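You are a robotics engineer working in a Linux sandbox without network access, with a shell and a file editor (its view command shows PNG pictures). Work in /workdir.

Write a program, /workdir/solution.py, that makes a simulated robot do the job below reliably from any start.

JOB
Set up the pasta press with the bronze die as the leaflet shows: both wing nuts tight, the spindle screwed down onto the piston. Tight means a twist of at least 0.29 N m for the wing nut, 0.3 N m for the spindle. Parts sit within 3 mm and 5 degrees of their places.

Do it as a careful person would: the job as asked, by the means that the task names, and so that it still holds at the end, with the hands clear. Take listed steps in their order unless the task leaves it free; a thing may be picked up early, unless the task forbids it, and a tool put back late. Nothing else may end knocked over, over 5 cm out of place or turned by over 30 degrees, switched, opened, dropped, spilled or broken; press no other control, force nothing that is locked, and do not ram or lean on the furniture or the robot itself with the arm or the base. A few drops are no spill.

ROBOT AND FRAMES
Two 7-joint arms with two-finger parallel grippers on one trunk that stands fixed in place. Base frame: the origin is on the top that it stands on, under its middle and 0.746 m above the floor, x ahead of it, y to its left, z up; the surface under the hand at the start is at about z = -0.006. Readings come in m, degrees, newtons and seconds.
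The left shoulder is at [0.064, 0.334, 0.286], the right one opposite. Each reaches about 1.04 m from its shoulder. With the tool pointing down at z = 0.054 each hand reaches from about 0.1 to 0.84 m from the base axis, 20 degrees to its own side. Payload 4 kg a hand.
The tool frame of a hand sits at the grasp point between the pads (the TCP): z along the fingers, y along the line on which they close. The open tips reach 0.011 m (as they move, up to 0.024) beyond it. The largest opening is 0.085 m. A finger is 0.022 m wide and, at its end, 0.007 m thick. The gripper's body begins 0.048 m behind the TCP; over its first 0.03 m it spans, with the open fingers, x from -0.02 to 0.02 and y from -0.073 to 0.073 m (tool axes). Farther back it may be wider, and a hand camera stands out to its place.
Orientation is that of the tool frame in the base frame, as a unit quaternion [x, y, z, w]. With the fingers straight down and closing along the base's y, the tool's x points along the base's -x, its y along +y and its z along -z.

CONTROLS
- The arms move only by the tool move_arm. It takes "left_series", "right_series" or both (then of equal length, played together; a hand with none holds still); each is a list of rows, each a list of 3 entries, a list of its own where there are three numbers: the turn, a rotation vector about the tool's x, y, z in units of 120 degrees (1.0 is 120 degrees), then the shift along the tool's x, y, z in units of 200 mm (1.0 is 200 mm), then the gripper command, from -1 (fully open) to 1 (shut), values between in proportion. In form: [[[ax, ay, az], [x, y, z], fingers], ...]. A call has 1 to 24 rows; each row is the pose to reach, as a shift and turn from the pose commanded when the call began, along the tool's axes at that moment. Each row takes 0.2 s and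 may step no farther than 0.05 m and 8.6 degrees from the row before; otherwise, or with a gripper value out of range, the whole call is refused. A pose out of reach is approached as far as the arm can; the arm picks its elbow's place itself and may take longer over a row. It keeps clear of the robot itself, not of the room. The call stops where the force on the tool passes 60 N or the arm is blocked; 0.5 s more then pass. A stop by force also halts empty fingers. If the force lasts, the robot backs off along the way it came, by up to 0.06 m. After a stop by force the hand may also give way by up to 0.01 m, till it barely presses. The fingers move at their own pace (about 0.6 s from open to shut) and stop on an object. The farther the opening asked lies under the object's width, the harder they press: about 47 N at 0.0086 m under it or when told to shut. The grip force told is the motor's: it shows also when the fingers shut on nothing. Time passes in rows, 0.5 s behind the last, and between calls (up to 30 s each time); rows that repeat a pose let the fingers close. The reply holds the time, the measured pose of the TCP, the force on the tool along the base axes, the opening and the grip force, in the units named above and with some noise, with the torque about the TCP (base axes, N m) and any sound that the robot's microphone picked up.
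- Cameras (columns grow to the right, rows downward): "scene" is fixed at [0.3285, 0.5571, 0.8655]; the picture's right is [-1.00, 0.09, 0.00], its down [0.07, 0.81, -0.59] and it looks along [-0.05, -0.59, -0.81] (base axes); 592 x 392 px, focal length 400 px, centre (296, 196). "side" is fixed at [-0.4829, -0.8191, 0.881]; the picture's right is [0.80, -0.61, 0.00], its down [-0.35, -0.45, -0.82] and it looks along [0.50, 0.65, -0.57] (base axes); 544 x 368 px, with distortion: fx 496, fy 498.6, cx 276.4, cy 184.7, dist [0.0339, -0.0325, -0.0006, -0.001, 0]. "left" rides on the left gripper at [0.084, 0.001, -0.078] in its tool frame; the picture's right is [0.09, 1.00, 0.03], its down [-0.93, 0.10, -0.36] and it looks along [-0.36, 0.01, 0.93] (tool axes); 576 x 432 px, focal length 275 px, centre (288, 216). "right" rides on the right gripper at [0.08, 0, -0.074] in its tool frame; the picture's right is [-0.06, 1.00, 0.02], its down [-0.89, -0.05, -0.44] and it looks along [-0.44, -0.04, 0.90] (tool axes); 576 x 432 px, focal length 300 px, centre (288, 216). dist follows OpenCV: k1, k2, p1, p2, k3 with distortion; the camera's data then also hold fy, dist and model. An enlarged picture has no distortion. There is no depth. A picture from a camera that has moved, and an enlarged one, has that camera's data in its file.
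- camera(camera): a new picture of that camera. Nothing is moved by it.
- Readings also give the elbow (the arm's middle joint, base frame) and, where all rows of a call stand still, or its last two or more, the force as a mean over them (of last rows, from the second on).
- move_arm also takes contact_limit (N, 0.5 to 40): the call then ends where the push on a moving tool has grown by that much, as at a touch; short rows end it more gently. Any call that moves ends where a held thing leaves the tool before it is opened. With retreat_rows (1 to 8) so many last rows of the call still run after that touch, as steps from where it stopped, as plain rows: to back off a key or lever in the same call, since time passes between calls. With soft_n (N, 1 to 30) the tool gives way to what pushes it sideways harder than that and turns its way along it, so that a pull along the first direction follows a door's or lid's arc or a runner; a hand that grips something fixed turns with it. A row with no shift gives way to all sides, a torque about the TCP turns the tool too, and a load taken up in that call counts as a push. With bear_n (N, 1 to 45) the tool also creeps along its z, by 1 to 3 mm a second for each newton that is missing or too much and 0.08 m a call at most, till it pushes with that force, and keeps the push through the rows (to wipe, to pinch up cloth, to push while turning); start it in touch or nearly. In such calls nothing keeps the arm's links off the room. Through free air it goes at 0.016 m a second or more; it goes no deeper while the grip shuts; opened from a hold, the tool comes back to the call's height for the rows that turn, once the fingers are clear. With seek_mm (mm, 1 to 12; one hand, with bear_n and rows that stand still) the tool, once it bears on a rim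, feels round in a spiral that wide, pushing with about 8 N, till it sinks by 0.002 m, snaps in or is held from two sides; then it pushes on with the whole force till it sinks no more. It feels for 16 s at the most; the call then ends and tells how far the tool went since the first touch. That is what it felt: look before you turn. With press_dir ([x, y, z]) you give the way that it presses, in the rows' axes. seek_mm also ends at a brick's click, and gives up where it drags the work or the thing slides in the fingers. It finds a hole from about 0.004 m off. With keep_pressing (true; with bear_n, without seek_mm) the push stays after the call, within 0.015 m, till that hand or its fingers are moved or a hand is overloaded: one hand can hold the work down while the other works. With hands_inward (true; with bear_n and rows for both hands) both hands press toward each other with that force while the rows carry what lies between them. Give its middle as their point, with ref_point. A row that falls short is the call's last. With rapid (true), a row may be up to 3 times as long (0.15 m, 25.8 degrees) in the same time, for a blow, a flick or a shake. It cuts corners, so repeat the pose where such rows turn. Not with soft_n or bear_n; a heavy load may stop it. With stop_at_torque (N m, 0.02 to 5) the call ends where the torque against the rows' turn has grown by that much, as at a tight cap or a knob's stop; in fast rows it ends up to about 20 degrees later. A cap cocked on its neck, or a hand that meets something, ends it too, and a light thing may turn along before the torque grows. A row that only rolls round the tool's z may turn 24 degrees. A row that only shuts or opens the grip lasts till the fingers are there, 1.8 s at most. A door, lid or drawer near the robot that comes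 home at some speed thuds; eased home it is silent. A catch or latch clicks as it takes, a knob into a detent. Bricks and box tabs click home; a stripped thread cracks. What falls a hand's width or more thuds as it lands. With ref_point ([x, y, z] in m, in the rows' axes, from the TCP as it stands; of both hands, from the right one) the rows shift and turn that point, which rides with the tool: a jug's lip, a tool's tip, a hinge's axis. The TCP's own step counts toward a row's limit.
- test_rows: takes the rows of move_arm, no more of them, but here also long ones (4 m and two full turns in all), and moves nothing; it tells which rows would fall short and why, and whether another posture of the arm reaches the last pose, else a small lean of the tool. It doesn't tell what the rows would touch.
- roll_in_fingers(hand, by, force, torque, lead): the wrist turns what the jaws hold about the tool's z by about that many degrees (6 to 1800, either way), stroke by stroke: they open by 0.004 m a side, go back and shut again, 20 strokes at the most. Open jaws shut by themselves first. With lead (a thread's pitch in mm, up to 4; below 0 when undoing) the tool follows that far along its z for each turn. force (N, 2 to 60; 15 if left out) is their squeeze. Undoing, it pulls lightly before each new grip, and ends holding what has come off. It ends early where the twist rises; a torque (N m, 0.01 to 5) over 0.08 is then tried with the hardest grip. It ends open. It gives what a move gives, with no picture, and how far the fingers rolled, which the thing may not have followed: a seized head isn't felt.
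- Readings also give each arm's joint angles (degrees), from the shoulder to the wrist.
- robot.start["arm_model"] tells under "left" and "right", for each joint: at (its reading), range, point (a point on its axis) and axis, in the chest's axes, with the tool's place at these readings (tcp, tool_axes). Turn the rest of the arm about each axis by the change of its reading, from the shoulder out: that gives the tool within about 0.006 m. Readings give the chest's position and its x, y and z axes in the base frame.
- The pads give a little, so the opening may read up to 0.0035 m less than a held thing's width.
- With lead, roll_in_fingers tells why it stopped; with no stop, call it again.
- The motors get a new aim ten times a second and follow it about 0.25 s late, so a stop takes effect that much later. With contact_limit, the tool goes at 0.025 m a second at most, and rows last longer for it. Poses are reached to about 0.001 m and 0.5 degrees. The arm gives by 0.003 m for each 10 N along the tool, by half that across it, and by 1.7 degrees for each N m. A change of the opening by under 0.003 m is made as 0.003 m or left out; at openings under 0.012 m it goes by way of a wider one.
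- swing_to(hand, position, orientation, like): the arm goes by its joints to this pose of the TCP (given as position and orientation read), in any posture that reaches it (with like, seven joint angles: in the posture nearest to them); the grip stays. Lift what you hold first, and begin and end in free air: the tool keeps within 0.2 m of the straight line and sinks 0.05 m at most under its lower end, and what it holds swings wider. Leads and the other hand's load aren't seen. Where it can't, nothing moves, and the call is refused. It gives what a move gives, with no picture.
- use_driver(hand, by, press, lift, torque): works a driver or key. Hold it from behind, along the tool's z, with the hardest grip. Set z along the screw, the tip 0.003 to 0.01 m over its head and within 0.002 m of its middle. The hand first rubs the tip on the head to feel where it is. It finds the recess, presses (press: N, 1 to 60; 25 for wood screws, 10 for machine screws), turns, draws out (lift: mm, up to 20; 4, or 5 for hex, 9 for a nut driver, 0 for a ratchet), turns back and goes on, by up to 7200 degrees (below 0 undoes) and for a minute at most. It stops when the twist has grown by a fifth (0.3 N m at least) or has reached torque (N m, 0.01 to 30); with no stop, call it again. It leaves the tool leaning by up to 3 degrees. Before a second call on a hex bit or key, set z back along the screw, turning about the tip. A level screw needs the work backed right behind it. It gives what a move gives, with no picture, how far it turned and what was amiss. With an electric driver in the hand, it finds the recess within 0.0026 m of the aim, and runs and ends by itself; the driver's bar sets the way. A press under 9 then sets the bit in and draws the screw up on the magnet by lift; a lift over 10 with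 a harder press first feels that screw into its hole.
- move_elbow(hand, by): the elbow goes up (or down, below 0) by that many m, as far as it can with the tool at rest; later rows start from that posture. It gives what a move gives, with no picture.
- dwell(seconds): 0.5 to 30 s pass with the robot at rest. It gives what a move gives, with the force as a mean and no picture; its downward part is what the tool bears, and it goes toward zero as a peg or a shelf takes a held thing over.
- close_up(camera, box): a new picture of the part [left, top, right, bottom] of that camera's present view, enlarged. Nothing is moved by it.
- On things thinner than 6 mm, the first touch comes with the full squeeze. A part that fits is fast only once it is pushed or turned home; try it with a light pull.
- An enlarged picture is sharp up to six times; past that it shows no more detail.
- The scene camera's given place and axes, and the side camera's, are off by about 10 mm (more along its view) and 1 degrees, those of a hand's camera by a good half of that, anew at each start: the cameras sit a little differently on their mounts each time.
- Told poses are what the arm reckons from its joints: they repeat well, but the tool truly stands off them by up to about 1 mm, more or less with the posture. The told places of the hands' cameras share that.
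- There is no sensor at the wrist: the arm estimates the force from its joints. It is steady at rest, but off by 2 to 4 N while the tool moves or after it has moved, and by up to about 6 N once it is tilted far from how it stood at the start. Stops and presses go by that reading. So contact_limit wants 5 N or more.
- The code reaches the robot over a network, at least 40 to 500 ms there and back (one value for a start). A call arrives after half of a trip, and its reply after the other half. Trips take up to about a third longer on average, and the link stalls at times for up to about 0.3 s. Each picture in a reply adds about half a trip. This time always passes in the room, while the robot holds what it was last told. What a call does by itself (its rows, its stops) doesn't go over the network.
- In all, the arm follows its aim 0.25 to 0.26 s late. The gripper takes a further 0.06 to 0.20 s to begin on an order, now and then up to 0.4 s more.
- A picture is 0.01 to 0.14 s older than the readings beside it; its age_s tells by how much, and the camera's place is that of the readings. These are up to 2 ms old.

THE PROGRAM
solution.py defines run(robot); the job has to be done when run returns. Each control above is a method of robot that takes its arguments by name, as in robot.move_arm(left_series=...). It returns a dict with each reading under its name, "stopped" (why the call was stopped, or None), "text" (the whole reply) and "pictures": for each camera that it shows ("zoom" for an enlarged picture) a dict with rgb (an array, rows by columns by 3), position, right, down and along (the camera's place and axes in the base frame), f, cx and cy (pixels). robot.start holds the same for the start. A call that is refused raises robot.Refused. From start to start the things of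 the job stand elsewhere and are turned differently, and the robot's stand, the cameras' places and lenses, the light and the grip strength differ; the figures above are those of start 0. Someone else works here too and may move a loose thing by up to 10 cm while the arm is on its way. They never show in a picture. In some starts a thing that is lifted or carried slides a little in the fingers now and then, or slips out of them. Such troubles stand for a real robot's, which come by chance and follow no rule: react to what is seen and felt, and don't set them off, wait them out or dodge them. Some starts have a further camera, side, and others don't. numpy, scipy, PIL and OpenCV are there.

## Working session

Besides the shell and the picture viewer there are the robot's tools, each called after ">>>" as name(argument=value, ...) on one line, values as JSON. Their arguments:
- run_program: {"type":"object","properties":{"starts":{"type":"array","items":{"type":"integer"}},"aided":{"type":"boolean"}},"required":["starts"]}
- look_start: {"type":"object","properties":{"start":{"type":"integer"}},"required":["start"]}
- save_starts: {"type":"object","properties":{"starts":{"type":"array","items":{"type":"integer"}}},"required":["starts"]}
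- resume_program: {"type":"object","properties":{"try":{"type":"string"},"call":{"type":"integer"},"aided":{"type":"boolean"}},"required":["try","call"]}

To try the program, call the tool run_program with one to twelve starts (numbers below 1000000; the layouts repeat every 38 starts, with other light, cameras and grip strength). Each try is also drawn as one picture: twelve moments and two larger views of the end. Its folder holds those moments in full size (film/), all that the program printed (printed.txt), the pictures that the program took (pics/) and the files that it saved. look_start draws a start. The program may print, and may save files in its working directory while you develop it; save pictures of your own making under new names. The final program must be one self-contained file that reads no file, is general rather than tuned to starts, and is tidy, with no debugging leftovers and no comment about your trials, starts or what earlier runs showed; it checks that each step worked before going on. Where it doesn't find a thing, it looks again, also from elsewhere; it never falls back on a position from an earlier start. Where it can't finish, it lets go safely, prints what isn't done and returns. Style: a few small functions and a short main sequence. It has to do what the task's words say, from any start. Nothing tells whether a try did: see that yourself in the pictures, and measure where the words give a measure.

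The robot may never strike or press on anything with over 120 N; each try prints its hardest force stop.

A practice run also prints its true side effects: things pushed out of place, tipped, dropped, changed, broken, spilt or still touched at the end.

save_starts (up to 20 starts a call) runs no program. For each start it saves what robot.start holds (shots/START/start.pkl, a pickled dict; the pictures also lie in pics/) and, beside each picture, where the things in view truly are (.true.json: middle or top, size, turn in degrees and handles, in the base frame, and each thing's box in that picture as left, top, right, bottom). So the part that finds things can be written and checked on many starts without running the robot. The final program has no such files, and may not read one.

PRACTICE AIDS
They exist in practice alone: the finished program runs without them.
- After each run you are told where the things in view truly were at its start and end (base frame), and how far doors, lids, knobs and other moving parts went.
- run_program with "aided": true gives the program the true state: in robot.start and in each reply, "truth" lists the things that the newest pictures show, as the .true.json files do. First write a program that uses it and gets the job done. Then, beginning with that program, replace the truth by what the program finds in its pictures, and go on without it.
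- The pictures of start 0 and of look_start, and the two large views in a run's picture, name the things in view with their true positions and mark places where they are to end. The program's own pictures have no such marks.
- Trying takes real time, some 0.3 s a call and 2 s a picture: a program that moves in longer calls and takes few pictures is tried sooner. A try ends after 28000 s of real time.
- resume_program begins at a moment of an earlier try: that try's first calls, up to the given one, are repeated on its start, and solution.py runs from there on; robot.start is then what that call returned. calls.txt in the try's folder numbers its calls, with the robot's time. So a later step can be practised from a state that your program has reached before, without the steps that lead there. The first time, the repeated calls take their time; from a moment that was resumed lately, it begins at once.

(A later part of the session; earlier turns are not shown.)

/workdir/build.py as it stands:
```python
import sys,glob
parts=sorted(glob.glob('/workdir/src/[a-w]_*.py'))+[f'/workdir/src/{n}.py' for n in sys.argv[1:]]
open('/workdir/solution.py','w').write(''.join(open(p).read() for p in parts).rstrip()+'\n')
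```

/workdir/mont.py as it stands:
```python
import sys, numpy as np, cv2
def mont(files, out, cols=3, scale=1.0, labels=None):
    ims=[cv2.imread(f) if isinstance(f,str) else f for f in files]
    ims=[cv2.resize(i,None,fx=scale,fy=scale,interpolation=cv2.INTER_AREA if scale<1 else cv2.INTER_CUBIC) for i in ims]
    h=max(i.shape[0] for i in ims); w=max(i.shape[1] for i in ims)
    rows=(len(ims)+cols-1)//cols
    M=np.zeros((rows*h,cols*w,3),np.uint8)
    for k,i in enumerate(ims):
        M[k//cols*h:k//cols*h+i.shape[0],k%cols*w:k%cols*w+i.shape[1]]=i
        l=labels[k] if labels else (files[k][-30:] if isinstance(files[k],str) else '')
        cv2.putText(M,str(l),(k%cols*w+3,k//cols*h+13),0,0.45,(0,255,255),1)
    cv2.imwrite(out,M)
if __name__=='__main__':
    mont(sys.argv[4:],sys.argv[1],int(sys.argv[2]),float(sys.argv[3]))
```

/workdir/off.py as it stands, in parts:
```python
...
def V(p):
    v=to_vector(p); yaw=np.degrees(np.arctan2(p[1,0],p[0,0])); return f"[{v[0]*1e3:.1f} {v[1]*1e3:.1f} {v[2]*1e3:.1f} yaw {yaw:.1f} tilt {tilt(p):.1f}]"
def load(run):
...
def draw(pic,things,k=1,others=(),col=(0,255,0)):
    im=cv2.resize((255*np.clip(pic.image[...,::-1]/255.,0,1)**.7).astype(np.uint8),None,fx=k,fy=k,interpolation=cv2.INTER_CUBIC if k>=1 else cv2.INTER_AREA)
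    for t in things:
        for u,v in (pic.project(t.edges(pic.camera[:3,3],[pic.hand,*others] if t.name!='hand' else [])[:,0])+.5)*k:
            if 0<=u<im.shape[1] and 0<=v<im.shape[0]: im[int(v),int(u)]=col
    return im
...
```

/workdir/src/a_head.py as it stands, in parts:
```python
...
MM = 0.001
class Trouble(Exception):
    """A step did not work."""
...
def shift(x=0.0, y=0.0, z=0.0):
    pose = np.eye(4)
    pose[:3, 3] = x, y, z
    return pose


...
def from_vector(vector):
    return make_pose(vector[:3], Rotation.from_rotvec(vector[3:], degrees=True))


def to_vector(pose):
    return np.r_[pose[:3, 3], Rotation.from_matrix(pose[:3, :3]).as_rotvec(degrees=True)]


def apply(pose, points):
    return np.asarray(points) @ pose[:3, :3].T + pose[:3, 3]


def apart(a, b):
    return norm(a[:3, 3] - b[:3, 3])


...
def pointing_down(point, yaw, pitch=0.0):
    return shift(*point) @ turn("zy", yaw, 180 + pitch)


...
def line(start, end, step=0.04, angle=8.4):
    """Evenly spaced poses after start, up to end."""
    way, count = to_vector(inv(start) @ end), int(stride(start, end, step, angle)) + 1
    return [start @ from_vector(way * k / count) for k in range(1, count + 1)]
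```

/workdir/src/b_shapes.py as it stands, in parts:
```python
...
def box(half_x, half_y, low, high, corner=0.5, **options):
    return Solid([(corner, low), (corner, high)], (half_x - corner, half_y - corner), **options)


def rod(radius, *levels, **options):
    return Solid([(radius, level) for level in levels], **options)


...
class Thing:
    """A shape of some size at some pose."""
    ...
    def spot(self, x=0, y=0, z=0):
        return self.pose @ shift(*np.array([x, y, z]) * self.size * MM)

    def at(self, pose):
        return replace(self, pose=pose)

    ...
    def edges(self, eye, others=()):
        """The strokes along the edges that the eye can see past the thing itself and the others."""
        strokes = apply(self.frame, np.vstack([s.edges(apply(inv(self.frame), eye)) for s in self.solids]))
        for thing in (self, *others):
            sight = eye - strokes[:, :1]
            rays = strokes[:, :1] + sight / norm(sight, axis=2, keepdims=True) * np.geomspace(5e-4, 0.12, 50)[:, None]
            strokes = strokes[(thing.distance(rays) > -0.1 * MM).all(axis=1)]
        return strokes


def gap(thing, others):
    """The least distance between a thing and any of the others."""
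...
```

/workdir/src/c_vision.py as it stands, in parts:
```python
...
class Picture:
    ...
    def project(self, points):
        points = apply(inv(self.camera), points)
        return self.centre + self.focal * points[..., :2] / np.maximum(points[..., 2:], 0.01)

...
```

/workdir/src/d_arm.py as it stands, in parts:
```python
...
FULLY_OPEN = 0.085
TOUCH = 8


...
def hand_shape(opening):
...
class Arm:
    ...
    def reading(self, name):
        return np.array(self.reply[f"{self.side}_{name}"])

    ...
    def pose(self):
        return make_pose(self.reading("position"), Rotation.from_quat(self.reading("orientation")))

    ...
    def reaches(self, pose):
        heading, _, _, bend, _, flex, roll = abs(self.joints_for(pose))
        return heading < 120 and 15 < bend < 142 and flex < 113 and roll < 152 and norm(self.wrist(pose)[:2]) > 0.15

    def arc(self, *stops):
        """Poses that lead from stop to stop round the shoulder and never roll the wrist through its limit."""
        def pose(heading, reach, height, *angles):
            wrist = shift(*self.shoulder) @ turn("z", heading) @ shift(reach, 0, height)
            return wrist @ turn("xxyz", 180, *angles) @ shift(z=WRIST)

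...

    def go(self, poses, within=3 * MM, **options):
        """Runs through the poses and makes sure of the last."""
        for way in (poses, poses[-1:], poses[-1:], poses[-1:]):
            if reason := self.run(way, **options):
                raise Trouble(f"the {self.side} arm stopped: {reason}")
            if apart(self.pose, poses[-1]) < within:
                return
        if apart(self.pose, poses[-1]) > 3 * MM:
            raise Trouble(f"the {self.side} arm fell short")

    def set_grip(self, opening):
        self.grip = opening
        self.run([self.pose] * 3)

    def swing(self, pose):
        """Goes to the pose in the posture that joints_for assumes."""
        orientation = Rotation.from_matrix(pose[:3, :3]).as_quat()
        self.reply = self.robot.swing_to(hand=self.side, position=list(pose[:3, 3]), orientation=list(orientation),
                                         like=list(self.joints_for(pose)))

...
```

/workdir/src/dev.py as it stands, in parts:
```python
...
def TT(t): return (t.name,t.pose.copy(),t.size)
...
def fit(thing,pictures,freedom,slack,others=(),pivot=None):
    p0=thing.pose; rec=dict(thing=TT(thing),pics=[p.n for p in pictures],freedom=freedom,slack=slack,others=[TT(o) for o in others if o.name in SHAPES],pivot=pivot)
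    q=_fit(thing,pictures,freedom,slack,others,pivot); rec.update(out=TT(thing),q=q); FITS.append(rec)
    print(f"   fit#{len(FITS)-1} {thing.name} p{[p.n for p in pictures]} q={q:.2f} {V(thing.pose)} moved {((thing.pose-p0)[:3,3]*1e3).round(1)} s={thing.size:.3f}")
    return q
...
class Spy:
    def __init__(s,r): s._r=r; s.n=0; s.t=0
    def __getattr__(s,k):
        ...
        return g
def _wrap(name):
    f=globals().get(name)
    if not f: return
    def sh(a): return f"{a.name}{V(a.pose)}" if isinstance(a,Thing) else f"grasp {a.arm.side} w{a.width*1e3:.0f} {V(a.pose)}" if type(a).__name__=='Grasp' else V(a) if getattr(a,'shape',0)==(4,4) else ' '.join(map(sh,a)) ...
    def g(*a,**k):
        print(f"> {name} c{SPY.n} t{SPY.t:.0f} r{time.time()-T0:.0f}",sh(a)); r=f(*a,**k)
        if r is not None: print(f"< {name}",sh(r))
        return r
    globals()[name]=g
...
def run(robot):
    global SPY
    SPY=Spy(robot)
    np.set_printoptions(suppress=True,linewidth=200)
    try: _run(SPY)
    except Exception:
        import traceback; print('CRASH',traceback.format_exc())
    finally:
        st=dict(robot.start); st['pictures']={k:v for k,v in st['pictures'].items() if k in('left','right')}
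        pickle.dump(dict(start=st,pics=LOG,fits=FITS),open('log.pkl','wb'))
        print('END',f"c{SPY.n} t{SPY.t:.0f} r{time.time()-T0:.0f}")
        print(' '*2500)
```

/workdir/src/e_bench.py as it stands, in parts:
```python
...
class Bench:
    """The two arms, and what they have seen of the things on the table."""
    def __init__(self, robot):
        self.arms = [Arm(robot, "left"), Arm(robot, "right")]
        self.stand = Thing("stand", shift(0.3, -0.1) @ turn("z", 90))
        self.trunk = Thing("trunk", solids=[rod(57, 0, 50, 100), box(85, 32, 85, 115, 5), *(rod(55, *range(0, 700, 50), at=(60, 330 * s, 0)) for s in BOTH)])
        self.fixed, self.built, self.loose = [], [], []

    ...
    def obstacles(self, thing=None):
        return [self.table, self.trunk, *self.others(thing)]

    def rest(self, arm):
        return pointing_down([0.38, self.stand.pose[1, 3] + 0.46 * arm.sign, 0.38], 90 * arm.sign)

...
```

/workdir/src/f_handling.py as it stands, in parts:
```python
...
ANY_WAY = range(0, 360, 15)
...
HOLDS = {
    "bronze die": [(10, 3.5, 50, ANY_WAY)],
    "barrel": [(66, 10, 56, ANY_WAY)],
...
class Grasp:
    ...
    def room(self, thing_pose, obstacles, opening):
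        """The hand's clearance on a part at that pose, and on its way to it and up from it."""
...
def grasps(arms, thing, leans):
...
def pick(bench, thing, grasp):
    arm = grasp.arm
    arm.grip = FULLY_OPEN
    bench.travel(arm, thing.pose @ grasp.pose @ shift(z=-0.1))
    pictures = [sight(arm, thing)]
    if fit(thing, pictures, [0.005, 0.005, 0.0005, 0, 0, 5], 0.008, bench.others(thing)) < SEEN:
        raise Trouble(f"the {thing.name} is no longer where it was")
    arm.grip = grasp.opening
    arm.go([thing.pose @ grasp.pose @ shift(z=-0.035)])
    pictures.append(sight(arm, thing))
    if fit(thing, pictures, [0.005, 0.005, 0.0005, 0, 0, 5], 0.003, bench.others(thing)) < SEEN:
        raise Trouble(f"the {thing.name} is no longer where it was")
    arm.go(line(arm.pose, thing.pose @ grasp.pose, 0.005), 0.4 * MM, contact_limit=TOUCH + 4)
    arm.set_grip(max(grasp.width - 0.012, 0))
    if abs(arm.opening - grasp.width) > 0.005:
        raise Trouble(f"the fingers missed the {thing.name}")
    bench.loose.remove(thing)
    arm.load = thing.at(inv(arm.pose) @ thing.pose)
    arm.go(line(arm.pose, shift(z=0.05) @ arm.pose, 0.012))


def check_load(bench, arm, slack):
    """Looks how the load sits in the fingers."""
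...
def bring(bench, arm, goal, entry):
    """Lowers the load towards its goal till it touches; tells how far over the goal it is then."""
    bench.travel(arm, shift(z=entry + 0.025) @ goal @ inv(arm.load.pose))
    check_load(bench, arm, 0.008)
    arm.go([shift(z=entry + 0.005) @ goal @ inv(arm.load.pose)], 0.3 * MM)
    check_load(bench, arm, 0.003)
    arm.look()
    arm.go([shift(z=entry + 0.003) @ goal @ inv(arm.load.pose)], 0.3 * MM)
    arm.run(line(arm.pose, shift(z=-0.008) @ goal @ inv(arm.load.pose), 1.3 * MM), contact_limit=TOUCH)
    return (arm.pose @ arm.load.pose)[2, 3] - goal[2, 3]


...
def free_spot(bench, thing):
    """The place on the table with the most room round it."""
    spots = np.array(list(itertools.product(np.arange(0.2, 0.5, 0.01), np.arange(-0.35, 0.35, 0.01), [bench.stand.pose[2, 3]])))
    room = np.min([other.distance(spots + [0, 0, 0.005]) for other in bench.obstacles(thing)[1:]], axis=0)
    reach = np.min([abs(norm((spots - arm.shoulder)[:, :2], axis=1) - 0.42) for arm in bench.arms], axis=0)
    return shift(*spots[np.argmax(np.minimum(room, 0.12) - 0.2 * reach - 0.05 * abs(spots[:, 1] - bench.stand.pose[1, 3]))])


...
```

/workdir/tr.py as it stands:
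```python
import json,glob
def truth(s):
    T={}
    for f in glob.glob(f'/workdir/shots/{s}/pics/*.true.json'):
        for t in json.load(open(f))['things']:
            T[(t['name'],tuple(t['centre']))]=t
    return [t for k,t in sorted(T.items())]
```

View /workdir/v/a.png

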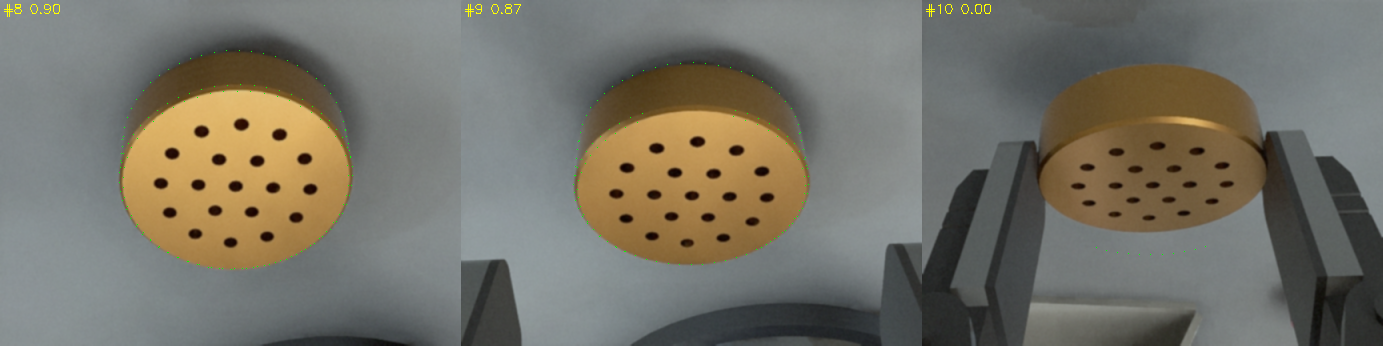

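```bash
cd /workdir && python3 - <<'EOF'
p='src/b_shapes.py'; s=open(p).read()
s=s.replace('''            sight = eye - strokes[:, :1]
            rays = strokes[:, :1] + sight / norm(sight, axis=2, keepdims=True) * np.geomspace(5e-4, 0.12, 50)[:, None]
''','''            sight = eye - strokes[:, :1]
            rays = strokes[:, :1] + sight / norm(sight, axis=2, keepdims=True) * lengths[:, None]
''').replace('''        for thing in (self, *others):
''','''        lengths = np.geomspace(5e-4, min(0.15, 0.6 * norm(eye - strokes.mean(axis=(0, 1)))), 50)
        for thing in (self, *others):
''')
open(p,'w').write(s)
EOF
cat > t8.py <<'EOF'
from off import *
arms,P=load('011_start0')
f=load.fits[10]; th=Thing(*f['thing']); print(V(th.pose))
print(fit(th,[P[k] for k in f['pics']],f['freedom'],f['slack'],pivot=f['pivot']),V(th.pose))
mont([draw(P[28],[th],1.3)],'v/a.png',1)
b=Bench(load.robot); b.stand=Thing(*load.fits[5]['out']); b.fixed=[b.stand]
die=Thing(*load.fits[9]['out']); O=b.obstacles()
for g in grasps(b.arms,die,[0]):
    print(g.arm.side,V(g.pose),g.arm.reaches(die.pose@g.pose),round(g.room(die.pose,O,g.opening),4),round(g.room(b.stand.spot(z=51),O,g.width+.008),4),round(gap(hand_shape(g.width).at(b.stand.spot(z=51)@g.pose),O),4))
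EOF
python3 t8.py
```

```text
[479.9 -269.9 18.6 yaw -119.9 tilt 0.3]
0.7644420317635358 [479.8 -271.2 15.7 yaw -118.2 tilt 6.0]
left [-0.0 0.0 27.8 yaw 180.0 tilt 180.0] True 0.0 0.0 -0.0067
left [-0.0 -0.0 27.8 yaw -165.0 tilt 180.0] True 0.0 0.0 -0.0067
left [-0.0 -0.0 27.8 yaw -150.0 tilt 180.0] True 0.0 0.0053 0.0014
left [-0.0 -0.0 27.8 yaw -135.0 tilt 180.0] True 0.0 0.0115 0.0014
left [-0.0 -0.0 27.8 yaw -120.0 tilt 180.0] True 0.0 0.0049 0.0014
left [-0.0 -0.0 27.8 yaw -105.0 tilt 180.0] True 0.0 0.0 -0.0078
left [-0.0 -0.0 27.8 yaw -90.0 tilt 180.0] True 0.0 0.0 -0.0119
left [0.0 -0.0 27.8 yaw -75.0 tilt 180.0] True 0.0 0.0 -0.0079
left [0.0 -0.0 27.8 yaw -60.0 tilt 180.0] True 0.0 0.0049 0.0014
left [0.0 -0.0 27.8 yaw -45.0 tilt 180.0] True 0.0 0.0115 0.0014
left [0.0 -0.0 27.8 yaw -30.0 tilt 180.0] True 0.0 0.0053 0.0014
left [0.0 -0.0 27.8 yaw -15.0 tilt 180.0] True 0.0 0.0 -0.0067
left [0.0 -0.0 27.8 yaw -0.0 tilt 180.0] True 0.0 0.0 -0.0067
left [0.0 0.0 27.8 yaw 15.0 tilt 180.0] True 0.0 0.0 -0.0067
left [0.0 0.0 27.8 yaw 30.0 tilt 180.0] True 0.0 0.0 0.0014
left [0.0 0.0 27.8 yaw 45.0 tilt 180.0] True 0.0 0.0 0.0014
left [0.0 0.0 27.8 yaw 60.0 tilt 180.0] True 0.0 0.0 0.0014
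left [0.0 0.0 27.8 yaw 75.0 tilt 180.0] False 0.0 0.0 -0.0078
left [0.0 0.0 27.8 yaw 90.0 tilt 180.0] False 0.0 0.0 -0.0119
left [-0.0 0.0 27.8 yaw 105.0 tilt 180.0] False 0.0 0.0 -0.0079
left [-0.0 0.0 27.8 yaw 120.0 tilt 180.0] False 0.0 0.0049 0.0014
left [-0.0 0.0 27.8 yaw 135.0 tilt 180.0] True 0.0 0.0115 0.0014
left [-0.0 0.0 27.8 yaw 150.0 tilt 180.0] True 0.0 0.0053 0.0014
left [-0.0 0.0 27.8 yaw 165.0 tilt 180.0] True 0.0 0.0 -0.0067
right [-0.0 0.0 27.8 yaw 180.0 tilt 180.0] True 0.0 0.0 -0.0067
right [-0.0 -0.0 27.8 yaw -165.0 tilt 180.0] True 0.0 0.0 -0.0067
right [-0.0 -0.0 27.8 yaw -150.0 tilt 180.0] True 0.0 0.0053 0.0014
right [-0.0 -0.0 27.8 yaw -135.0 tilt 180.0] True 0.0 0.0115 0.0014
right [-0.0 -0.0 27.8 yaw -120.0 tilt 180.0] False 0.0 0.0049 0.0014
right [-0.0 -0.0 27.8 yaw -105.0 tilt 180.0] False 0.0 0.0 -0.0078
right [-0.0 -0.0 27.8 yaw -90.0 tilt 180.0] False 0.0 0.0 -0.0119
right [0.0 -0.0 27.8 yaw -75.0 tilt 180.0] False 0.0 0.0 -0.0079
right [0.0 -0.0 27.8 yaw -60.0 tilt 180.0] True 0.0 0.0049 0.0014
right [0.0 -0.0 27.8 yaw -45.0 tilt 180.0] True 0.0 0.0115 0.0014
right [0.0 -0.0 27.8 yaw -30.0 tilt 180.0] True 0.0 0.0053 0.0014
right [0.0 -0.0 27.8 yaw -15.0 tilt 180.0] True 0.0 0.0 -0.0067
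right [0.0 -0.0 27.8 yaw -0.0 tilt 180.0] True 0.0 0.0 -0.0067
right [0.0 0.0 27.8 yaw 15.0 tilt 180.0] True 0.0 0.0 -0.0067
right [0.0 0.0 27.8 yaw 30.0 tilt 180.0] True 0.0 0.0053 0.0014
right [0.0 0.0 27.8 yaw 45.0 tilt 180.0] True 0.0 0.0115 0.0014
right [0.0 0.0 27.8 yaw 60.0 tilt 180.0] True 0.0 0.0049 0.0014
right [0.0 0.0 27.8 yaw 75.0 tilt 180.0] True 0.0 0.0 -0.0078
right [0.0 0.0 27.8 yaw 90.0 tilt 180.0] True 0.0 0.0 -0.0119
right [-0.0 0.0 27.8 yaw 105.0 tilt 180.0] True 0.0 0.0 -0.0079
right [-0.0 0.0 27.8 yaw 120.0 tilt 180.0] True 0.0 0.0049 0.0014
right [-0.0 0.0 27.8 yaw 135.0 tilt 180.0] True 0.0 0.0 0.0014
right [-0.0 0.0 27.8 yaw 150.0 tilt 180.0] True 0.0 0.0 0.0014
right [-0.0 0.0 27.8 yaw 165.0 tilt 180.0] True 0.0 0.0 -0.0067
```

View /workdir/v/a.png

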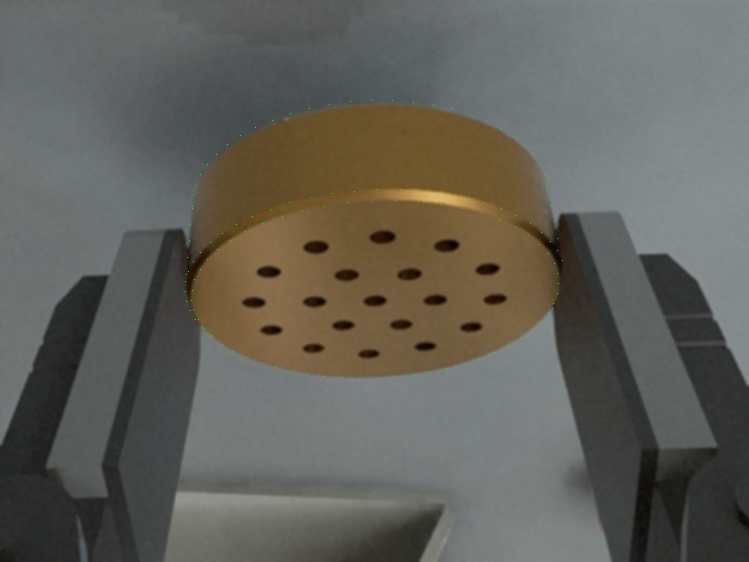

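```bash
cd /workdir && cat > t8.py <<'EOF'
from off import *
arms,P=load('011_start0')
b=Bench(load.robot)
ims=[]
for p in P[:24]:
    u,v=p.project([0,0,.08])
    if 20<u<556 and 0<v<420: ims.append(draw(p,[b.trunk],1))
print(len(ims))
arms,P=load('007_start14')
for p in P[:24]:
    u,v=p.project([0,0,.08])
    if 20<u<556 and 0<v<420: ims.append(draw(p,[b.trunk],1))
mont(ims[:6],'v/a.png',3,.9)
EOF
python3 t8.py
```

```text
3
```

View /workdir/v/a.png

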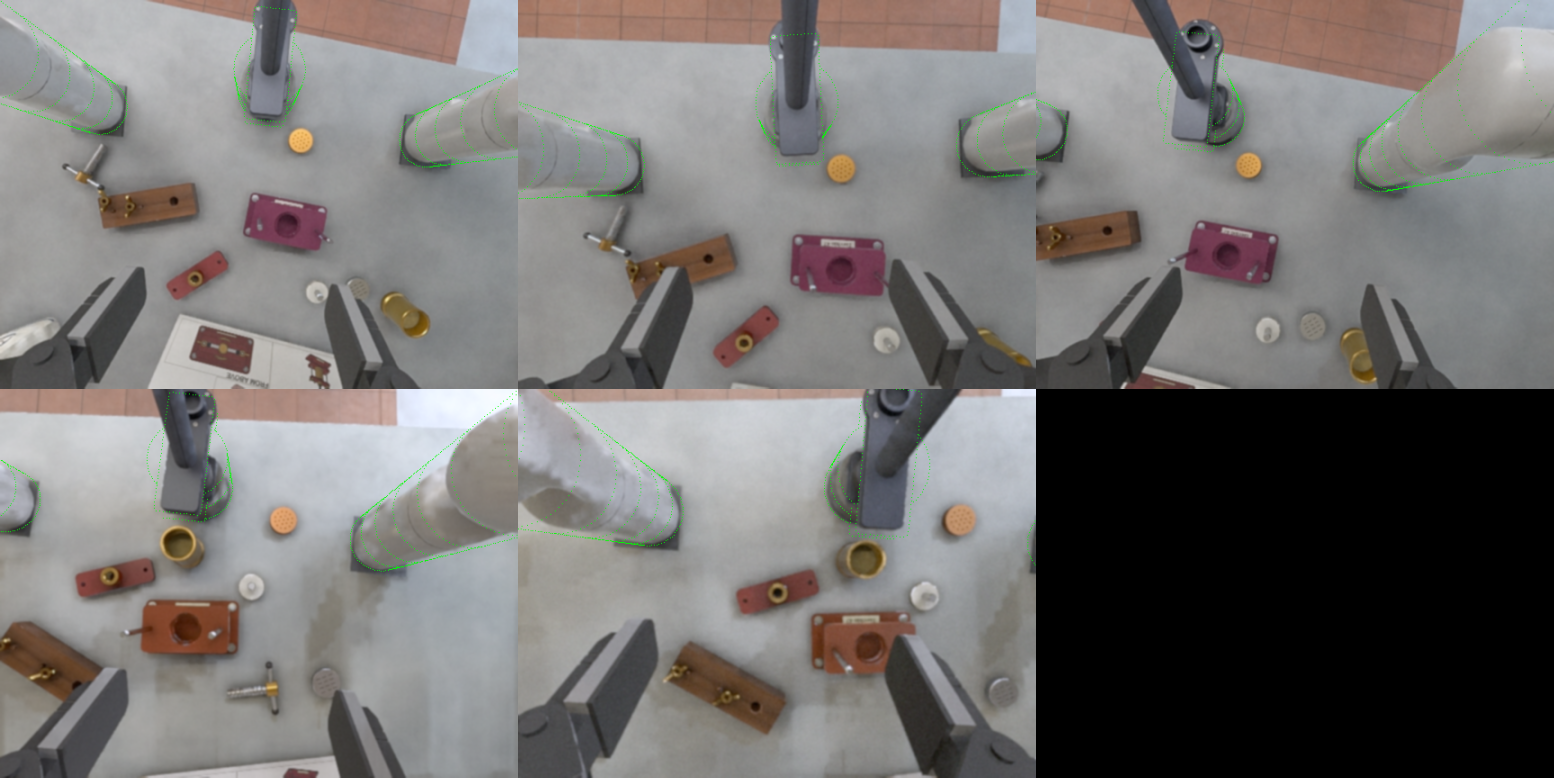

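```bash
cd /workdir && python3 - <<'EOF'
p='src/e_bench.py'; s=open(p).read()
s=s.replace('rod(57, 0, 50, 100), box(85, 32, 85, 115, 5), ','rod(54, 0, 35, 70), box(74, 27, 70, 107, 5), ')
open(p,'w').write(s)
p='src/dev.py'; s=open(p).read()
s=s.replace('''def _wrap(name):''','''SNAP={}; BENCH=[]
_bi=Bench.__init__
def _binit(self,robot): _bi(self,robot); BENCH.append(self)
Bench.__init__=_binit
def snap():
    b=BENCH[-1]
    SNAP[SPY.n]=dict(fixed=[TT(t) for t in b.fixed],built=[TT(t) for t in b.built],loose=[TT(t) for t in b.loose],arms=[(a.camera_error,a.cast,a.grip,a.load and TT(a.load),a.mount,a.focal) for a in b.arms])
def restore(robot):
    import base64
    S,st=pickle.loads(base64.b64decode(STATE)); SPY.n=CALL
    b=Bench(type('R',(),dict(start=st)))
    b.fixed,b.built,b.loose=([Thing(*t) for t in S[k]] for k in('fixed','built','loose')); b.stand=b.fixed[0]
    for a,(a.camera_error,a.cast,a.grip,l,a.mount,a.focal) in zip(b.arms,S['arms']): a.load=l and Thing(*l); a.robot=robot; a.reply=robot.start
    SPY.start=st
    return b
def _wrap(name):''')
s=s.replace('''r{time.time()-T0:.0f}",sh(a)); r=f(*a,**k)''','''r{time.time()-T0:.0f}",sh(a)); snap(); r=f(*a,**k); snap()''')
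s=s.replace('fits=FITS)','fits=FITS,snap=SNAP)').replace("st=dict(robot.start)","st=dict(SPY.start)")
open(p,'w').write(s)
EOF
cat > state.py <<'EOF'
"""python3 state.py RUN CALL -> src/x_state.py (use bench=restore(robot) with resume_program)"""
import sys,pickle,base64
D=pickle.load(open(f'/workdir/runs/{sys.argv[1]}/log.pkl','rb')); c=int(sys.argv[2]); st=D['start']
for p in st['pictures'].values(): p['rgb']=p['rgb'][::40,::40]
open('/workdir/src/x_state.py','w').write(f"CALL={c}\nSTATE={base64.b64encode(pickle.dumps((D['snap'][c],st)))!r}\n")
EOF
cat > src/x_exp.py <<'EOF'
def run(robot):
    bench=Bench(robot)
    for arm in bench.arms: arm.swing(bench.rest(arm))
    a=bench.arms[0]
    def e(g): v=to_vector(a.pose@inv(g)); return f"{((a.pose-g)[:3,3]*1e3).round(1)} {v[3:].round(2)} F{a.reading('wrist_force')} T{a.reading('torque')}"
    def raw(rows,**o): a.reply=robot.move_arm(left_series=[[[0,0,0],list(np.array(r)/200),-1] for r in rows],**o)
    for yaw in (30,120):
        g=pointing_down([.27,.0,.25],yaw); a.run(a.arc(a.pose,g)); print('arrive',e(g))
        for k in range(4): raw([[0,0,0]]); print('zero',e(g))
        a.reply=robot.dwell(seconds=1); print('dwell',e(g))
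        for k in range(5): a.run([g]); print('trim',e(g))
        for k in range(6): raw([[0.2,0,0]]); print('x+.2',e(g))
        for k in range(6): raw([[0,0,0.2]]); print('z+.2',e(g))
        for k in range(4): raw([[0,0,1],[0,0,2],[0,0,3]]); print('z+3',e(g))
EOF
python3 build.py x_exp dev
```

```text
(no output)
```

>>> run_program(starts=[0])

```text
start 0: the program ran to its end; ended at 18 s after 8 calls; force stops 0; side effects: none; picture: runs/012_start0/film.png
truly, at the start (base frame, m): bronze die middle [0.089, 0.075, 0.001], turned 174.0 degrees; loaded barrel middle [0.406, 0.305, 0.03], turned 147.0 degrees; piston middle [0.391, 0.14, 0.011], turned 81.0 degrees; yoke middle [0.38, -0.106, 0.008], turned -52.0 degrees; wing nut middle [0.248, -0.236, 0.037], turned -178.0 degrees; wing nut middle [0.243, -0.284, 0.037], turned 12.0 degrees; spindle middle [0.173, -0.332, 0.004], turned 64.0 degrees; flour bag middle [0.552, -0.428, 0.093]; leaflet middle [0.588, 0.045, 0.12], turned -100.0 degrees; flour bag middle [0.565, -0.576, 0.093]; parts block middle [0.245, -0.209, 0.014], turned -75.0 degrees; steel ribbon die middle [0.377, 0.222, 0.001], turned -55.0 degrees
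truly, at the end (base frame, m): bronze die middle [0.089, 0.075, 0.001], turned 174.0 degrees; loaded barrel middle [0.406, 0.305, 0.03], turned 147.0 degrees; piston middle [0.391, 0.14, 0.011], turned 81.0 degrees; yoke middle [0.38, -0.106, 0.008], turned -52.0 degrees; wing nut middle [0.248, -0.236, 0.037], turned -178.0 degrees; wing nut middle [0.243, -0.284, 0.037], turned 12.0 degrees; spindle middle [0.173, -0.332, 0.004], turned 64.0 degrees; parts block middle [0.245, -0.209, 0.014], turned -75.0 degrees; steel ribbon die middle [0.377, 0.222, 0.001], turned -55.0 degrees; flour bag middle [0.565, -0.576, 0.093]; leaflet middle [0.588, 0.045, 0.12], turned -100.0 degrees; flour bag middle [0.552, -0.428, 0.093]; almond biscuit bag middle [0.53, -0.824, 0.099], turned -112.0 degrees
```

```bash
cd /workdir && cut -c1-200 $(ls -d runs/* | tail -1)/printed.txt | grep -v 'find \|stand p'
```

```text
arrive [ 0.  -1.1 -1.7] [0.55 0.15 0.13] F[ 0.5 -1.1 -1. ] T[ 0.1   0.33 -0.02]
zero [ 0.3 -0.3 -1.4] [0.19 0.17 0.13] F[ 0.6 -0.4 -1. ] T[0.01 0.21 0.  ]
zero [ 0.3 -0.3 -1.5] [0.19 0.17 0.13] F[ 0.5 -0.5 -1. ] T[0.02 0.2  0.01]
zero [ 0.3 -0.3 -1.5] [0.19 0.17 0.13] F[ 0.6 -0.4 -1. ] T[-0.01  0.21  0.01]
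zero [ 0.3 -0.3 -1.5] [0.19 0.17 0.13] F[ 0.5 -0.5 -0.8] T[0.  0.2 0. ]
CRASH Traceback (most recent call last):
  File "solution.py", line 960, in run
    try: _run(SPY)
         ~~~~^^^^^
  File "solution.py", line 886, in run
    a.reply=robot.dwell(seconds=1); print('dwell',e(g))
            ~~~~~~~~~~~^^^^^^^^^^^
  File "solution.py", line 924, in g
    p=make_pose(r[side+'_position'],Rotation.from_quat(r[side+'_orientation']))
                  ~~~~^~~~~~~~~~~~
TypeError: unsupported operand type(s) for +: 'function' and 'str'

END c8 t18 r11
                                                                                                                                                                                                        
```

```bash
cd /workdir && sed -i "s/s._r=r; s.n=0; s.t=0/s._r=r; s.n=0; s.t=0; s.side='left'/" src/dev.py && python3 build.py x_exp dev
```

```text
(no output)
```

>>> run_program(starts=[0])

```text
start 0: the program ran to its end; ended at 75 s after 56 calls; force stops 0; side effects: none; picture: runs/013_start0/film.png
truly, at the start (base frame, m): bronze die middle [0.089, 0.075, 0.001], turned 174.0 degrees; loaded barrel middle [0.406, 0.305, 0.03], turned 147.0 degrees; piston middle [0.391, 0.14, 0.011], turned 81.0 degrees; yoke middle [0.38, -0.106, 0.008], turned -52.0 degrees; wing nut middle [0.248, -0.236, 0.037], turned -178.0 degrees; wing nut middle [0.243, -0.284, 0.037], turned 12.0 degrees; spindle middle [0.173, -0.332, 0.004], turned 64.0 degrees; flour bag middle [0.552, -0.428, 0.093]; leaflet middle [0.588, 0.045, 0.12], turned -100.0 degrees; flour bag middle [0.565, -0.576, 0.093]; parts block middle [0.245, -0.209, 0.014], turned -75.0 degrees; steel ribbon die middle [0.377, 0.222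, 0.001], turned -55.0 degrees
truly, at the end (base frame, m): bronze die middle [0.089, 0.075, 0.001], turned 174.0 degrees; loaded barrel middle [0.406, 0.305, 0.03], turned 147.0 degrees; piston middle [0.391, 0.14, 0.011], turned 81.0 degrees; yoke middle [0.38, -0.106, 0.008], turned -52.0 degrees; wing nut middle [0.248, -0.236, 0.037], turned -178.0 degrees; wing nut middle [0.243, -0.284, 0.037], turned 12.0 degrees; spindle middle [0.173, -0.332, 0.004], turned 64.0 degrees; parts block middle [0.245, -0.209, 0.014], turned -75.0 degrees; steel ribbon die middle [0.377, 0.222, 0.001], turned -55.0 degrees; leaflet middle [0.588, 0.045, 0.12], turned -100.0 degrees; flour bag middle [0.565, -0.576, 0.093]; flour bag middle [0.552, -0.428, 0.093]; almond biscuit bag middle [0.53, -0.824, 0.099], turned -112.0 degrees
```

```bash
cd /workdir && cut -c1-70 $(ls -d runs/* | tail -1)/printed.txt | grep -v 'find \|stand p' | sed 's/ F\[.*//'
```

```text
arrive [ 0.  -1.1 -1.7] [0.55 0.15 0.13]
zero [ 0.3 -0.3 -1.4] [0.19 0.17 0.13]
zero [ 0.3 -0.3 -1.5] [0.19 0.17 0.13]
zero [ 0.3 -0.3 -1.5] [0.19 0.17 0.13]
zero [ 0.3 -0.3 -1.5] [0.19 0.17 0.13]
   c8 t18 l {'seconds': 1} [270.3 -0.3 248.5 yaw -149.9 tilt 179.7]
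dwell [ 0.3 -0.3 -1.5] [0.19 0.17 0.13]
trim [ 0.2 -0.  -0.1] [0.19 0.17 0.13]
trim [ 0.2 -0.   0.3] [-0.38 -0.34  0.13]
trim [ 0.2 -0.3  0.5] [ 0.19  0.17 -0.45]
trim [ 0.2 -0.3 -0.6] [0.19 0.17 0.13]
trim [-0.9  0.6  0.6] [ 0.12 -0.44  0.13]
x+.2 [-0.8  0.6  0.3] [ 0.12 -0.44  0.13]
x+.2 [-0.8  0.6  0.4] [ 0.12 -0.44  0.13]
x+.2 [-0.8  0.6  0.4] [ 0.12 -0.44  0.13]
x+.2 [-0.7 -0.1  0.4] [ 0.12 -0.44  0.13]
x+.2 [-0.7 -0.   0.4] [ 0.12 -0.44  0.13]
x+.2 [-2.  -0.1  0.4] [ 0.12 -0.44  0.13]
z+.2 [-1.9 -0.1  0.5] [ 0.12 -0.44  0.13]
z+.2 [-1.9 -0.1  0.4] [ 0.12 -0.44  0.13]
z+.2 [-2.  -0.1 -0.7] [ 0.12 -0.44  0.13]
z+.2 [-2.  -0.1 -0.6] [ 0.12 -0.44  0.13]
z+.2 [-2.  -0.1 -0.6] [ 0.12 -0.44  0.13]
z+.2 [-2.  -0.1 -0.6] [ 0.12 -0.44  0.13]
z+3 [-2.  -0.  -3.6] [ 0.2  -0.3   0.13]
z+3 [-1.7 -0.3 -7.3] [ 0.2  -0.3   0.13]
z+3 [ -1.3   0.1 -10. ] [ 0.12 -0.44  0.13]
z+3 [ -1.3   0.1 -12.5] [ 0.12 -0.44  0.13]
arrive [-0.3  0.3 -0.7] [-0.26  0.02  0.1 ]
zero [ 0.   0.4 -0.5] [-0.21 -0.14 -0.  ]
zero [ 0.   0.4 -0.6] [-0.21 -0.14 -0.  ]
zero [ 0.   0.4 -0.6] [-0.21 -0.14 -0.  ]
zero [ 0.   0.4 -0.6] [-0.21 -0.14 -0.  ]
   c35 t51 l {'seconds': 1} [270.0 0.4 249.5 yaw -60.0 tilt 179.7]
dwell [ 0.   0.4 -0.5] [-0.21 -0.14 -0.  ]
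trim [ 0.  -0.5 -0.6] [-0.13  0.47 -0.  ]
trim [-0.5  0.1  0.5] [-0.06 -0.1  -0.  ]
trim [ 1.   0.3 -0.4] [ 0.36 -0.07 -0.  ]
trim [-0.3 -0.2  0.6] [-0.21 -0.14 -0.  ]
trim [-0.5 -0.5 -0.5] [-0.21 -0.14 -0.  ]
x+.2 [-0.5 -0.5 -0.4] [-0.21 -0.14 -0.  ]
x+.2 [-0.5 -0.5 -0.4] [-0.21 -0.14 -0.  ]
x+.2 [ 0.7 -0.5 -0.4] [-0.21 -0.14 -0.  ]
x+.2 [ 0.6 -0.5 -0.5] [-0.21 -0.14 -0.  ]
x+.2 [ 0.6 -0.5 -0.5] [-0.21 -0.14 -0.  ]
x+.2 [ 0.5 -1.6 -0.3] [-0.21 -0.14 -0.  ]
z+.2 [ 0.5 -1.5 -0.4] [-0.21 -0.14 -0.  ]
z+.2 [ 0.5 -1.5 -0.4] [-0.21 -0.14 -0.  ]
z+.2 [ 0.5 -1.5 -0.4] [-0.21 -0.14 -0.  ]
z+.2 [ 0.5 -1.5 -0.4] [-0.21 -0.14 -0.  ]
z+.2 [ 0.3 -1.6 -1.7] [-0.21 -0.14 -0.  ]
z+.2 [ 0.3 -1.6 -1.6] [-0.21 -0.14 -0.  ]
z+3 [ 0.4 -1.4 -4.2] [-0.21 -0.14 -0.  ]
z+3 [ 0.4 -1.5 -7.3] [-0.21 -0.14 -0.  ]
z+3 [  0.5  -1.3 -10.5] [-0.21 -0.14 -0.  ]
z+3 [  0.6  -1.2 -13.1] [-0.21 -0.14 -0.  ]
END c56 t75 r55
                                                                      
```

```bash
cd /workdir && cat > src/x_exp.py <<'EOF'
def run(robot):
    bench=Bench(robot)
    for arm in bench.arms: arm.swing(bench.rest(arm))
    a=bench.arms[0]
    def e(g): v=to_vector(a.pose@inv(g)); return f"{((a.pose-g)[:3,3]*1e3).round(1)} {v[3:].round(2)}"
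    def off(g,d,r): p=from_vector([0,0,0,r,r,r])@g; p[:3,3]=g[:3,3]+d*MM; return p
    for yaw,d,r in ((30,2.6,1.3),(120,2.6,0),(200,1.5,.7),(70,4,2),(150,2.6,1.3)):
        g=pointing_down([.27+yaw*1e-4,.0,.25],yaw); a.run(a.arc(a.pose,g)+[g]); print('arrive',d,r,e(g))
        for k in range(4): a.run([off(g,d,r),g,g]); print('  trim',e(g))
        g=shift(z=-.02)@g; a.run(line(a.pose,g,.0013),contact_limit=8); print('  down',e(g))
EOF
python3 build.py x_exp dev
```

```text
(no output)
```

>>> run_program(starts=[0])

```text
start 0: the program ran to its end; ended at 75 s after 32 calls; force stops 0; side effects: none; picture: runs/014_start0/film.png
truly, at the start (base frame, m): bronze die middle [0.089, 0.075, 0.001], turned 174.0 degrees; loaded barrel middle [0.406, 0.305, 0.03], turned 147.0 degrees; piston middle [0.391, 0.14, 0.011], turned 81.0 degrees; yoke middle [0.38, -0.106, 0.008], turned -52.0 degrees; wing nut middle [0.248, -0.236, 0.037], turned -178.0 degrees; wing nut middle [0.243, -0.284, 0.037], turned 12.0 degrees; spindle middle [0.173, -0.332, 0.004], turned 64.0 degrees; flour bag middle [0.552, -0.428, 0.093]; leaflet middle [0.588, 0.045, 0.12], turned -100.0 degrees; flour bag middle [0.565, -0.576, 0.093]; parts block middle [0.245, -0.209, 0.014], turned -75.0 degrees; steel ribbon die middle [0.377, 0.222, 0.001], turned -55.0 degrees
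truly, at the end (base frame, m): bronze die middle [0.089, 0.075, 0.001], turned 174.0 degrees; loaded barrel middle [0.406, 0.305, 0.03], turned 147.0 degrees; piston middle [0.391, 0.14, 0.011], turned 81.0 degrees; yoke middle [0.38, -0.106, 0.008], turned -52.0 degrees; wing nut middle [0.248, -0.236, 0.037], turned -178.0 degrees; wing nut middle [0.243, -0.284, 0.037], turned 12.0 degrees; spindle middle [0.173, -0.332, 0.004], turned 64.0 degrees; parts block middle [0.245, -0.209, 0.014], turned -75.0 degrees; steel ribbon die middle [0.377, 0.222, 0.001], turned -55.0 degrees; leaflet middle [0.588, 0.045, 0.12], turned -100.0 degrees; flour bag middle [0.565, -0.576, 0.093]; flour bag middle [0.552, -0.428, 0.093]; almond biscuit bag middle [0.53, -0.824, 0.099], turned -112.0 degrees
```

```bash
cd /workdir && cut -c1-70 $(ls -d runs/* | tail -1)/printed.txt | grep -v 'find \|stand p\|contact' | sed 's/ F\[.*//'
```

```text
arrive 2.6 1.3 [ 0.1 -0.6  0.7] [-0.09  0.33  0.16]
  trim [ 0.5 -0.1  0.6] [0.19 0.17 0.13]
  trim [-0.3  0.6 -0.7] [-0.27 -0.31 -0.34]
  trim [-0.2 -0.3  0.2] [0.33 0.09 0.13]
  trim [ 0.1 -0.1  0.5] [-0.25  0.05  0.13]
  down [ 0.3  0.4 -0.6] [-0.25  0.05  0.13]
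arrive 2.6 0 [-0.1 -0.7  0.6] [ 0.06  0.1  -0.16]
  trim [-0.1  0.4 -0.3] [ 0.16  0.04 -0.26]
  trim [ 0.2 -0.2 -0.6] [ 0.13 -0.47  0.16]
  trim [0.2 0.1 0. ] [0.21 0.14 0.25]
  trim [-0.2  0.1  0.5] [-0.35  0.07 -0.26]
  down [-0.2 -0.5  0.2] [-0.04  0.16  0.1 ]
arrive 1.5 0.7 [-0.5  0.5 -0.1] [ 0.02 -0.11  0.28]
  trim [ 0.6  0.1 -0.2] [ 0.02 -0.11 -0.42]
  trim [-0.2 -0.5 -0.6] [ 0.02 -0.11  0.04]
  trim [-0.1  0.3  0.7] [0.05 0.36 0.04]
  trim [ 0.2  0.4 -0.1] [ 0.02 -0.11  0.04]
  down [ 0.1 -0.5 -0.4] [ 0.02 -0.11  0.04]
arrive 4 2 [-0.3 -0.3  0.7] [-0.04  0.25  0.05]
  trim [-0.2  0.7  0.2] [ 0.26 -0.38 -0.2 ]
  trim [-0.1 -0.6  0.2] [-0.32  0.06  0.21]
  trim [ 0.  -0.   0.2] [ 0.16 -0.03 -0.36]
  trim [ 0.2  0.2 -0.6] [-0.03 -0.16  0.05]
  down [ 0.4  0.2 -0.2] [-0.    0.    0.05]
arrive 2.6 1.3 [-0.  -0.1 -0.5] [-0.16  0.28  0.34]
  trim [-0.  -0.   0.4] [ 0.25  0.05 -0.27]
  trim [-0.3 -0.1  0.5] [-0.22  0.06  0.2 ]
  trim [-0.   0.2 -0.3] [ 0.16 -0.28 -0.02]
  trim [ 0.1 -0.3 -0.3] [-0.16  0.28 -0.13]
  down [-0.1 -0.3 -0.2] [ 0.08 -0.14 -0.02]
END c32 t75 r52
                                                                      
```

```bash
cd /workdir && python3 - <<'EOF'
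p='src/d_arm.py'; s=open(p).read()
a=s.index('    def go('); b=s.index('    def set_grip')
s=s[:a]+'''    def go(self, poses, within=3 * MM, **options):
        """Runs through the poses and makes sure of the last."""
        for way in (poses + poses[-1:], poses[-1:], poses[-1:], poses[-1:]):
            if reason := self.run(way, **options):
                raise Trouble(f"the {self.side} arm stopped: {reason}")
            if abs(apply(inv(self.pose), poses[-1][:3, 3])).max() < within:
                return
        if apart(self.pose, poses[-1]) > 3 * MM:
            raise Trouble(f"the {self.side} arm fell short")

'''+s[b:]
s=s.replace('TOUCH = 8','TOUCH = 8\nEXACTLY = 0.7 * MM')
open(p,'w').write(s)
p='src/f_handling.py'; s=open(p).read()
s=s.replace('0.4 * MM, contact','EXACTLY, contact').replace('''0.005) @ goal @ inv(arm.load.pose)], 0.3 * MM)''','''0.005) @ goal @ inv(arm.load.pose)])''').replace('0.3 * MM)','EXACTLY)')
s=s.replace('''    arm.go(line(arm.pose, shift(z=0.05) @ arm.pose, 0.012))
''','''    check_load(bench, arm, 0.003)  #DEV
    arm.go(line(arm.pose, shift(z=0.05) @ arm.pose, 0.012))
    check_load(bench, arm, 0.003)  #DEV
''')
s=s.replace('np.arange(0.2, 0.5, 0.01), np.arange(-0.35, 0.35, 0.01), [bench.stand.pose[2, 3]])))','np.arange(-0.16, 0.17, 0.01), np.arange(-0.3, 0.31, 0.01), [0]))) + bench.stand.pose[:3, 3]')
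s=s.replace('(10, 3.5, 50, ANY_WAY)','(10, 4, 50, ANY_WAY)')
open(p,'w').write(s)
EOF
python3 build.py x_first dev
```

```text
(no output)
```

>>> run_program(starts=[0])

```text
start 0: the program ran to its end; ended at 301 s after 165 calls; force stops 0; side effects: press yoke is still touched; picture: runs/015_start0/film.png
truly, at the start (base frame, m): bronze die middle [0.089, 0.075, 0.001], turned 174.0 degrees; loaded barrel middle [0.406, 0.305, 0.03], turned 147.0 degrees; piston middle [0.391, 0.14, 0.011], turned 81.0 degrees; yoke middle [0.38, -0.106, 0.008], turned -52.0 degrees; wing nut middle [0.248, -0.236, 0.037], turned -178.0 degrees; wing nut middle [0.243, -0.284, 0.037], turned 12.0 degrees; spindle middle [0.173, -0.332, 0.004], turned 64.0 degrees; flour bag middle [0.552, -0.428, 0.093]; leaflet middle [0.588, 0.045, 0.12], turned -100.0 degrees; flour bag middle [0.565, -0.576, 0.093]; parts block middle [0.245, -0.209, 0.014], turned -75.0 degrees; steel ribbon die middle [0.377, 0.222, 0.001], turned -55.0 degrees
truly, at the end (base frame, m): bronze die middle [0.253, 0.061, 0.049], turned -160.0 degrees; loaded barrel middle [0.254, 0.06, 0.084], turned 94.0 degrees; piston middle [0.254, 0.06, 0.114], turned 46.0 degrees; yoke middle [0.35, -0.035, 0.008], turned -52.0 degrees; wing nut middle [0.248, -0.236, 0.037], turned -178.0 degrees; wing nut middle [0.243, -0.284, 0.037], turned 12.0 degrees; spindle middle [0.173, -0.332, 0.004], turned 64.0 degrees; parts block middle [0.245, -0.209, 0.014], turned -75.0 degrees; leaflet middle [0.588, 0.045, 0.12], turned -100.0 degrees; steel ribbon die middle [0.377, 0.222, 0.001], turned -55.0 degrees; flour bag middle [0.552, -0.428, 0.093]
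```

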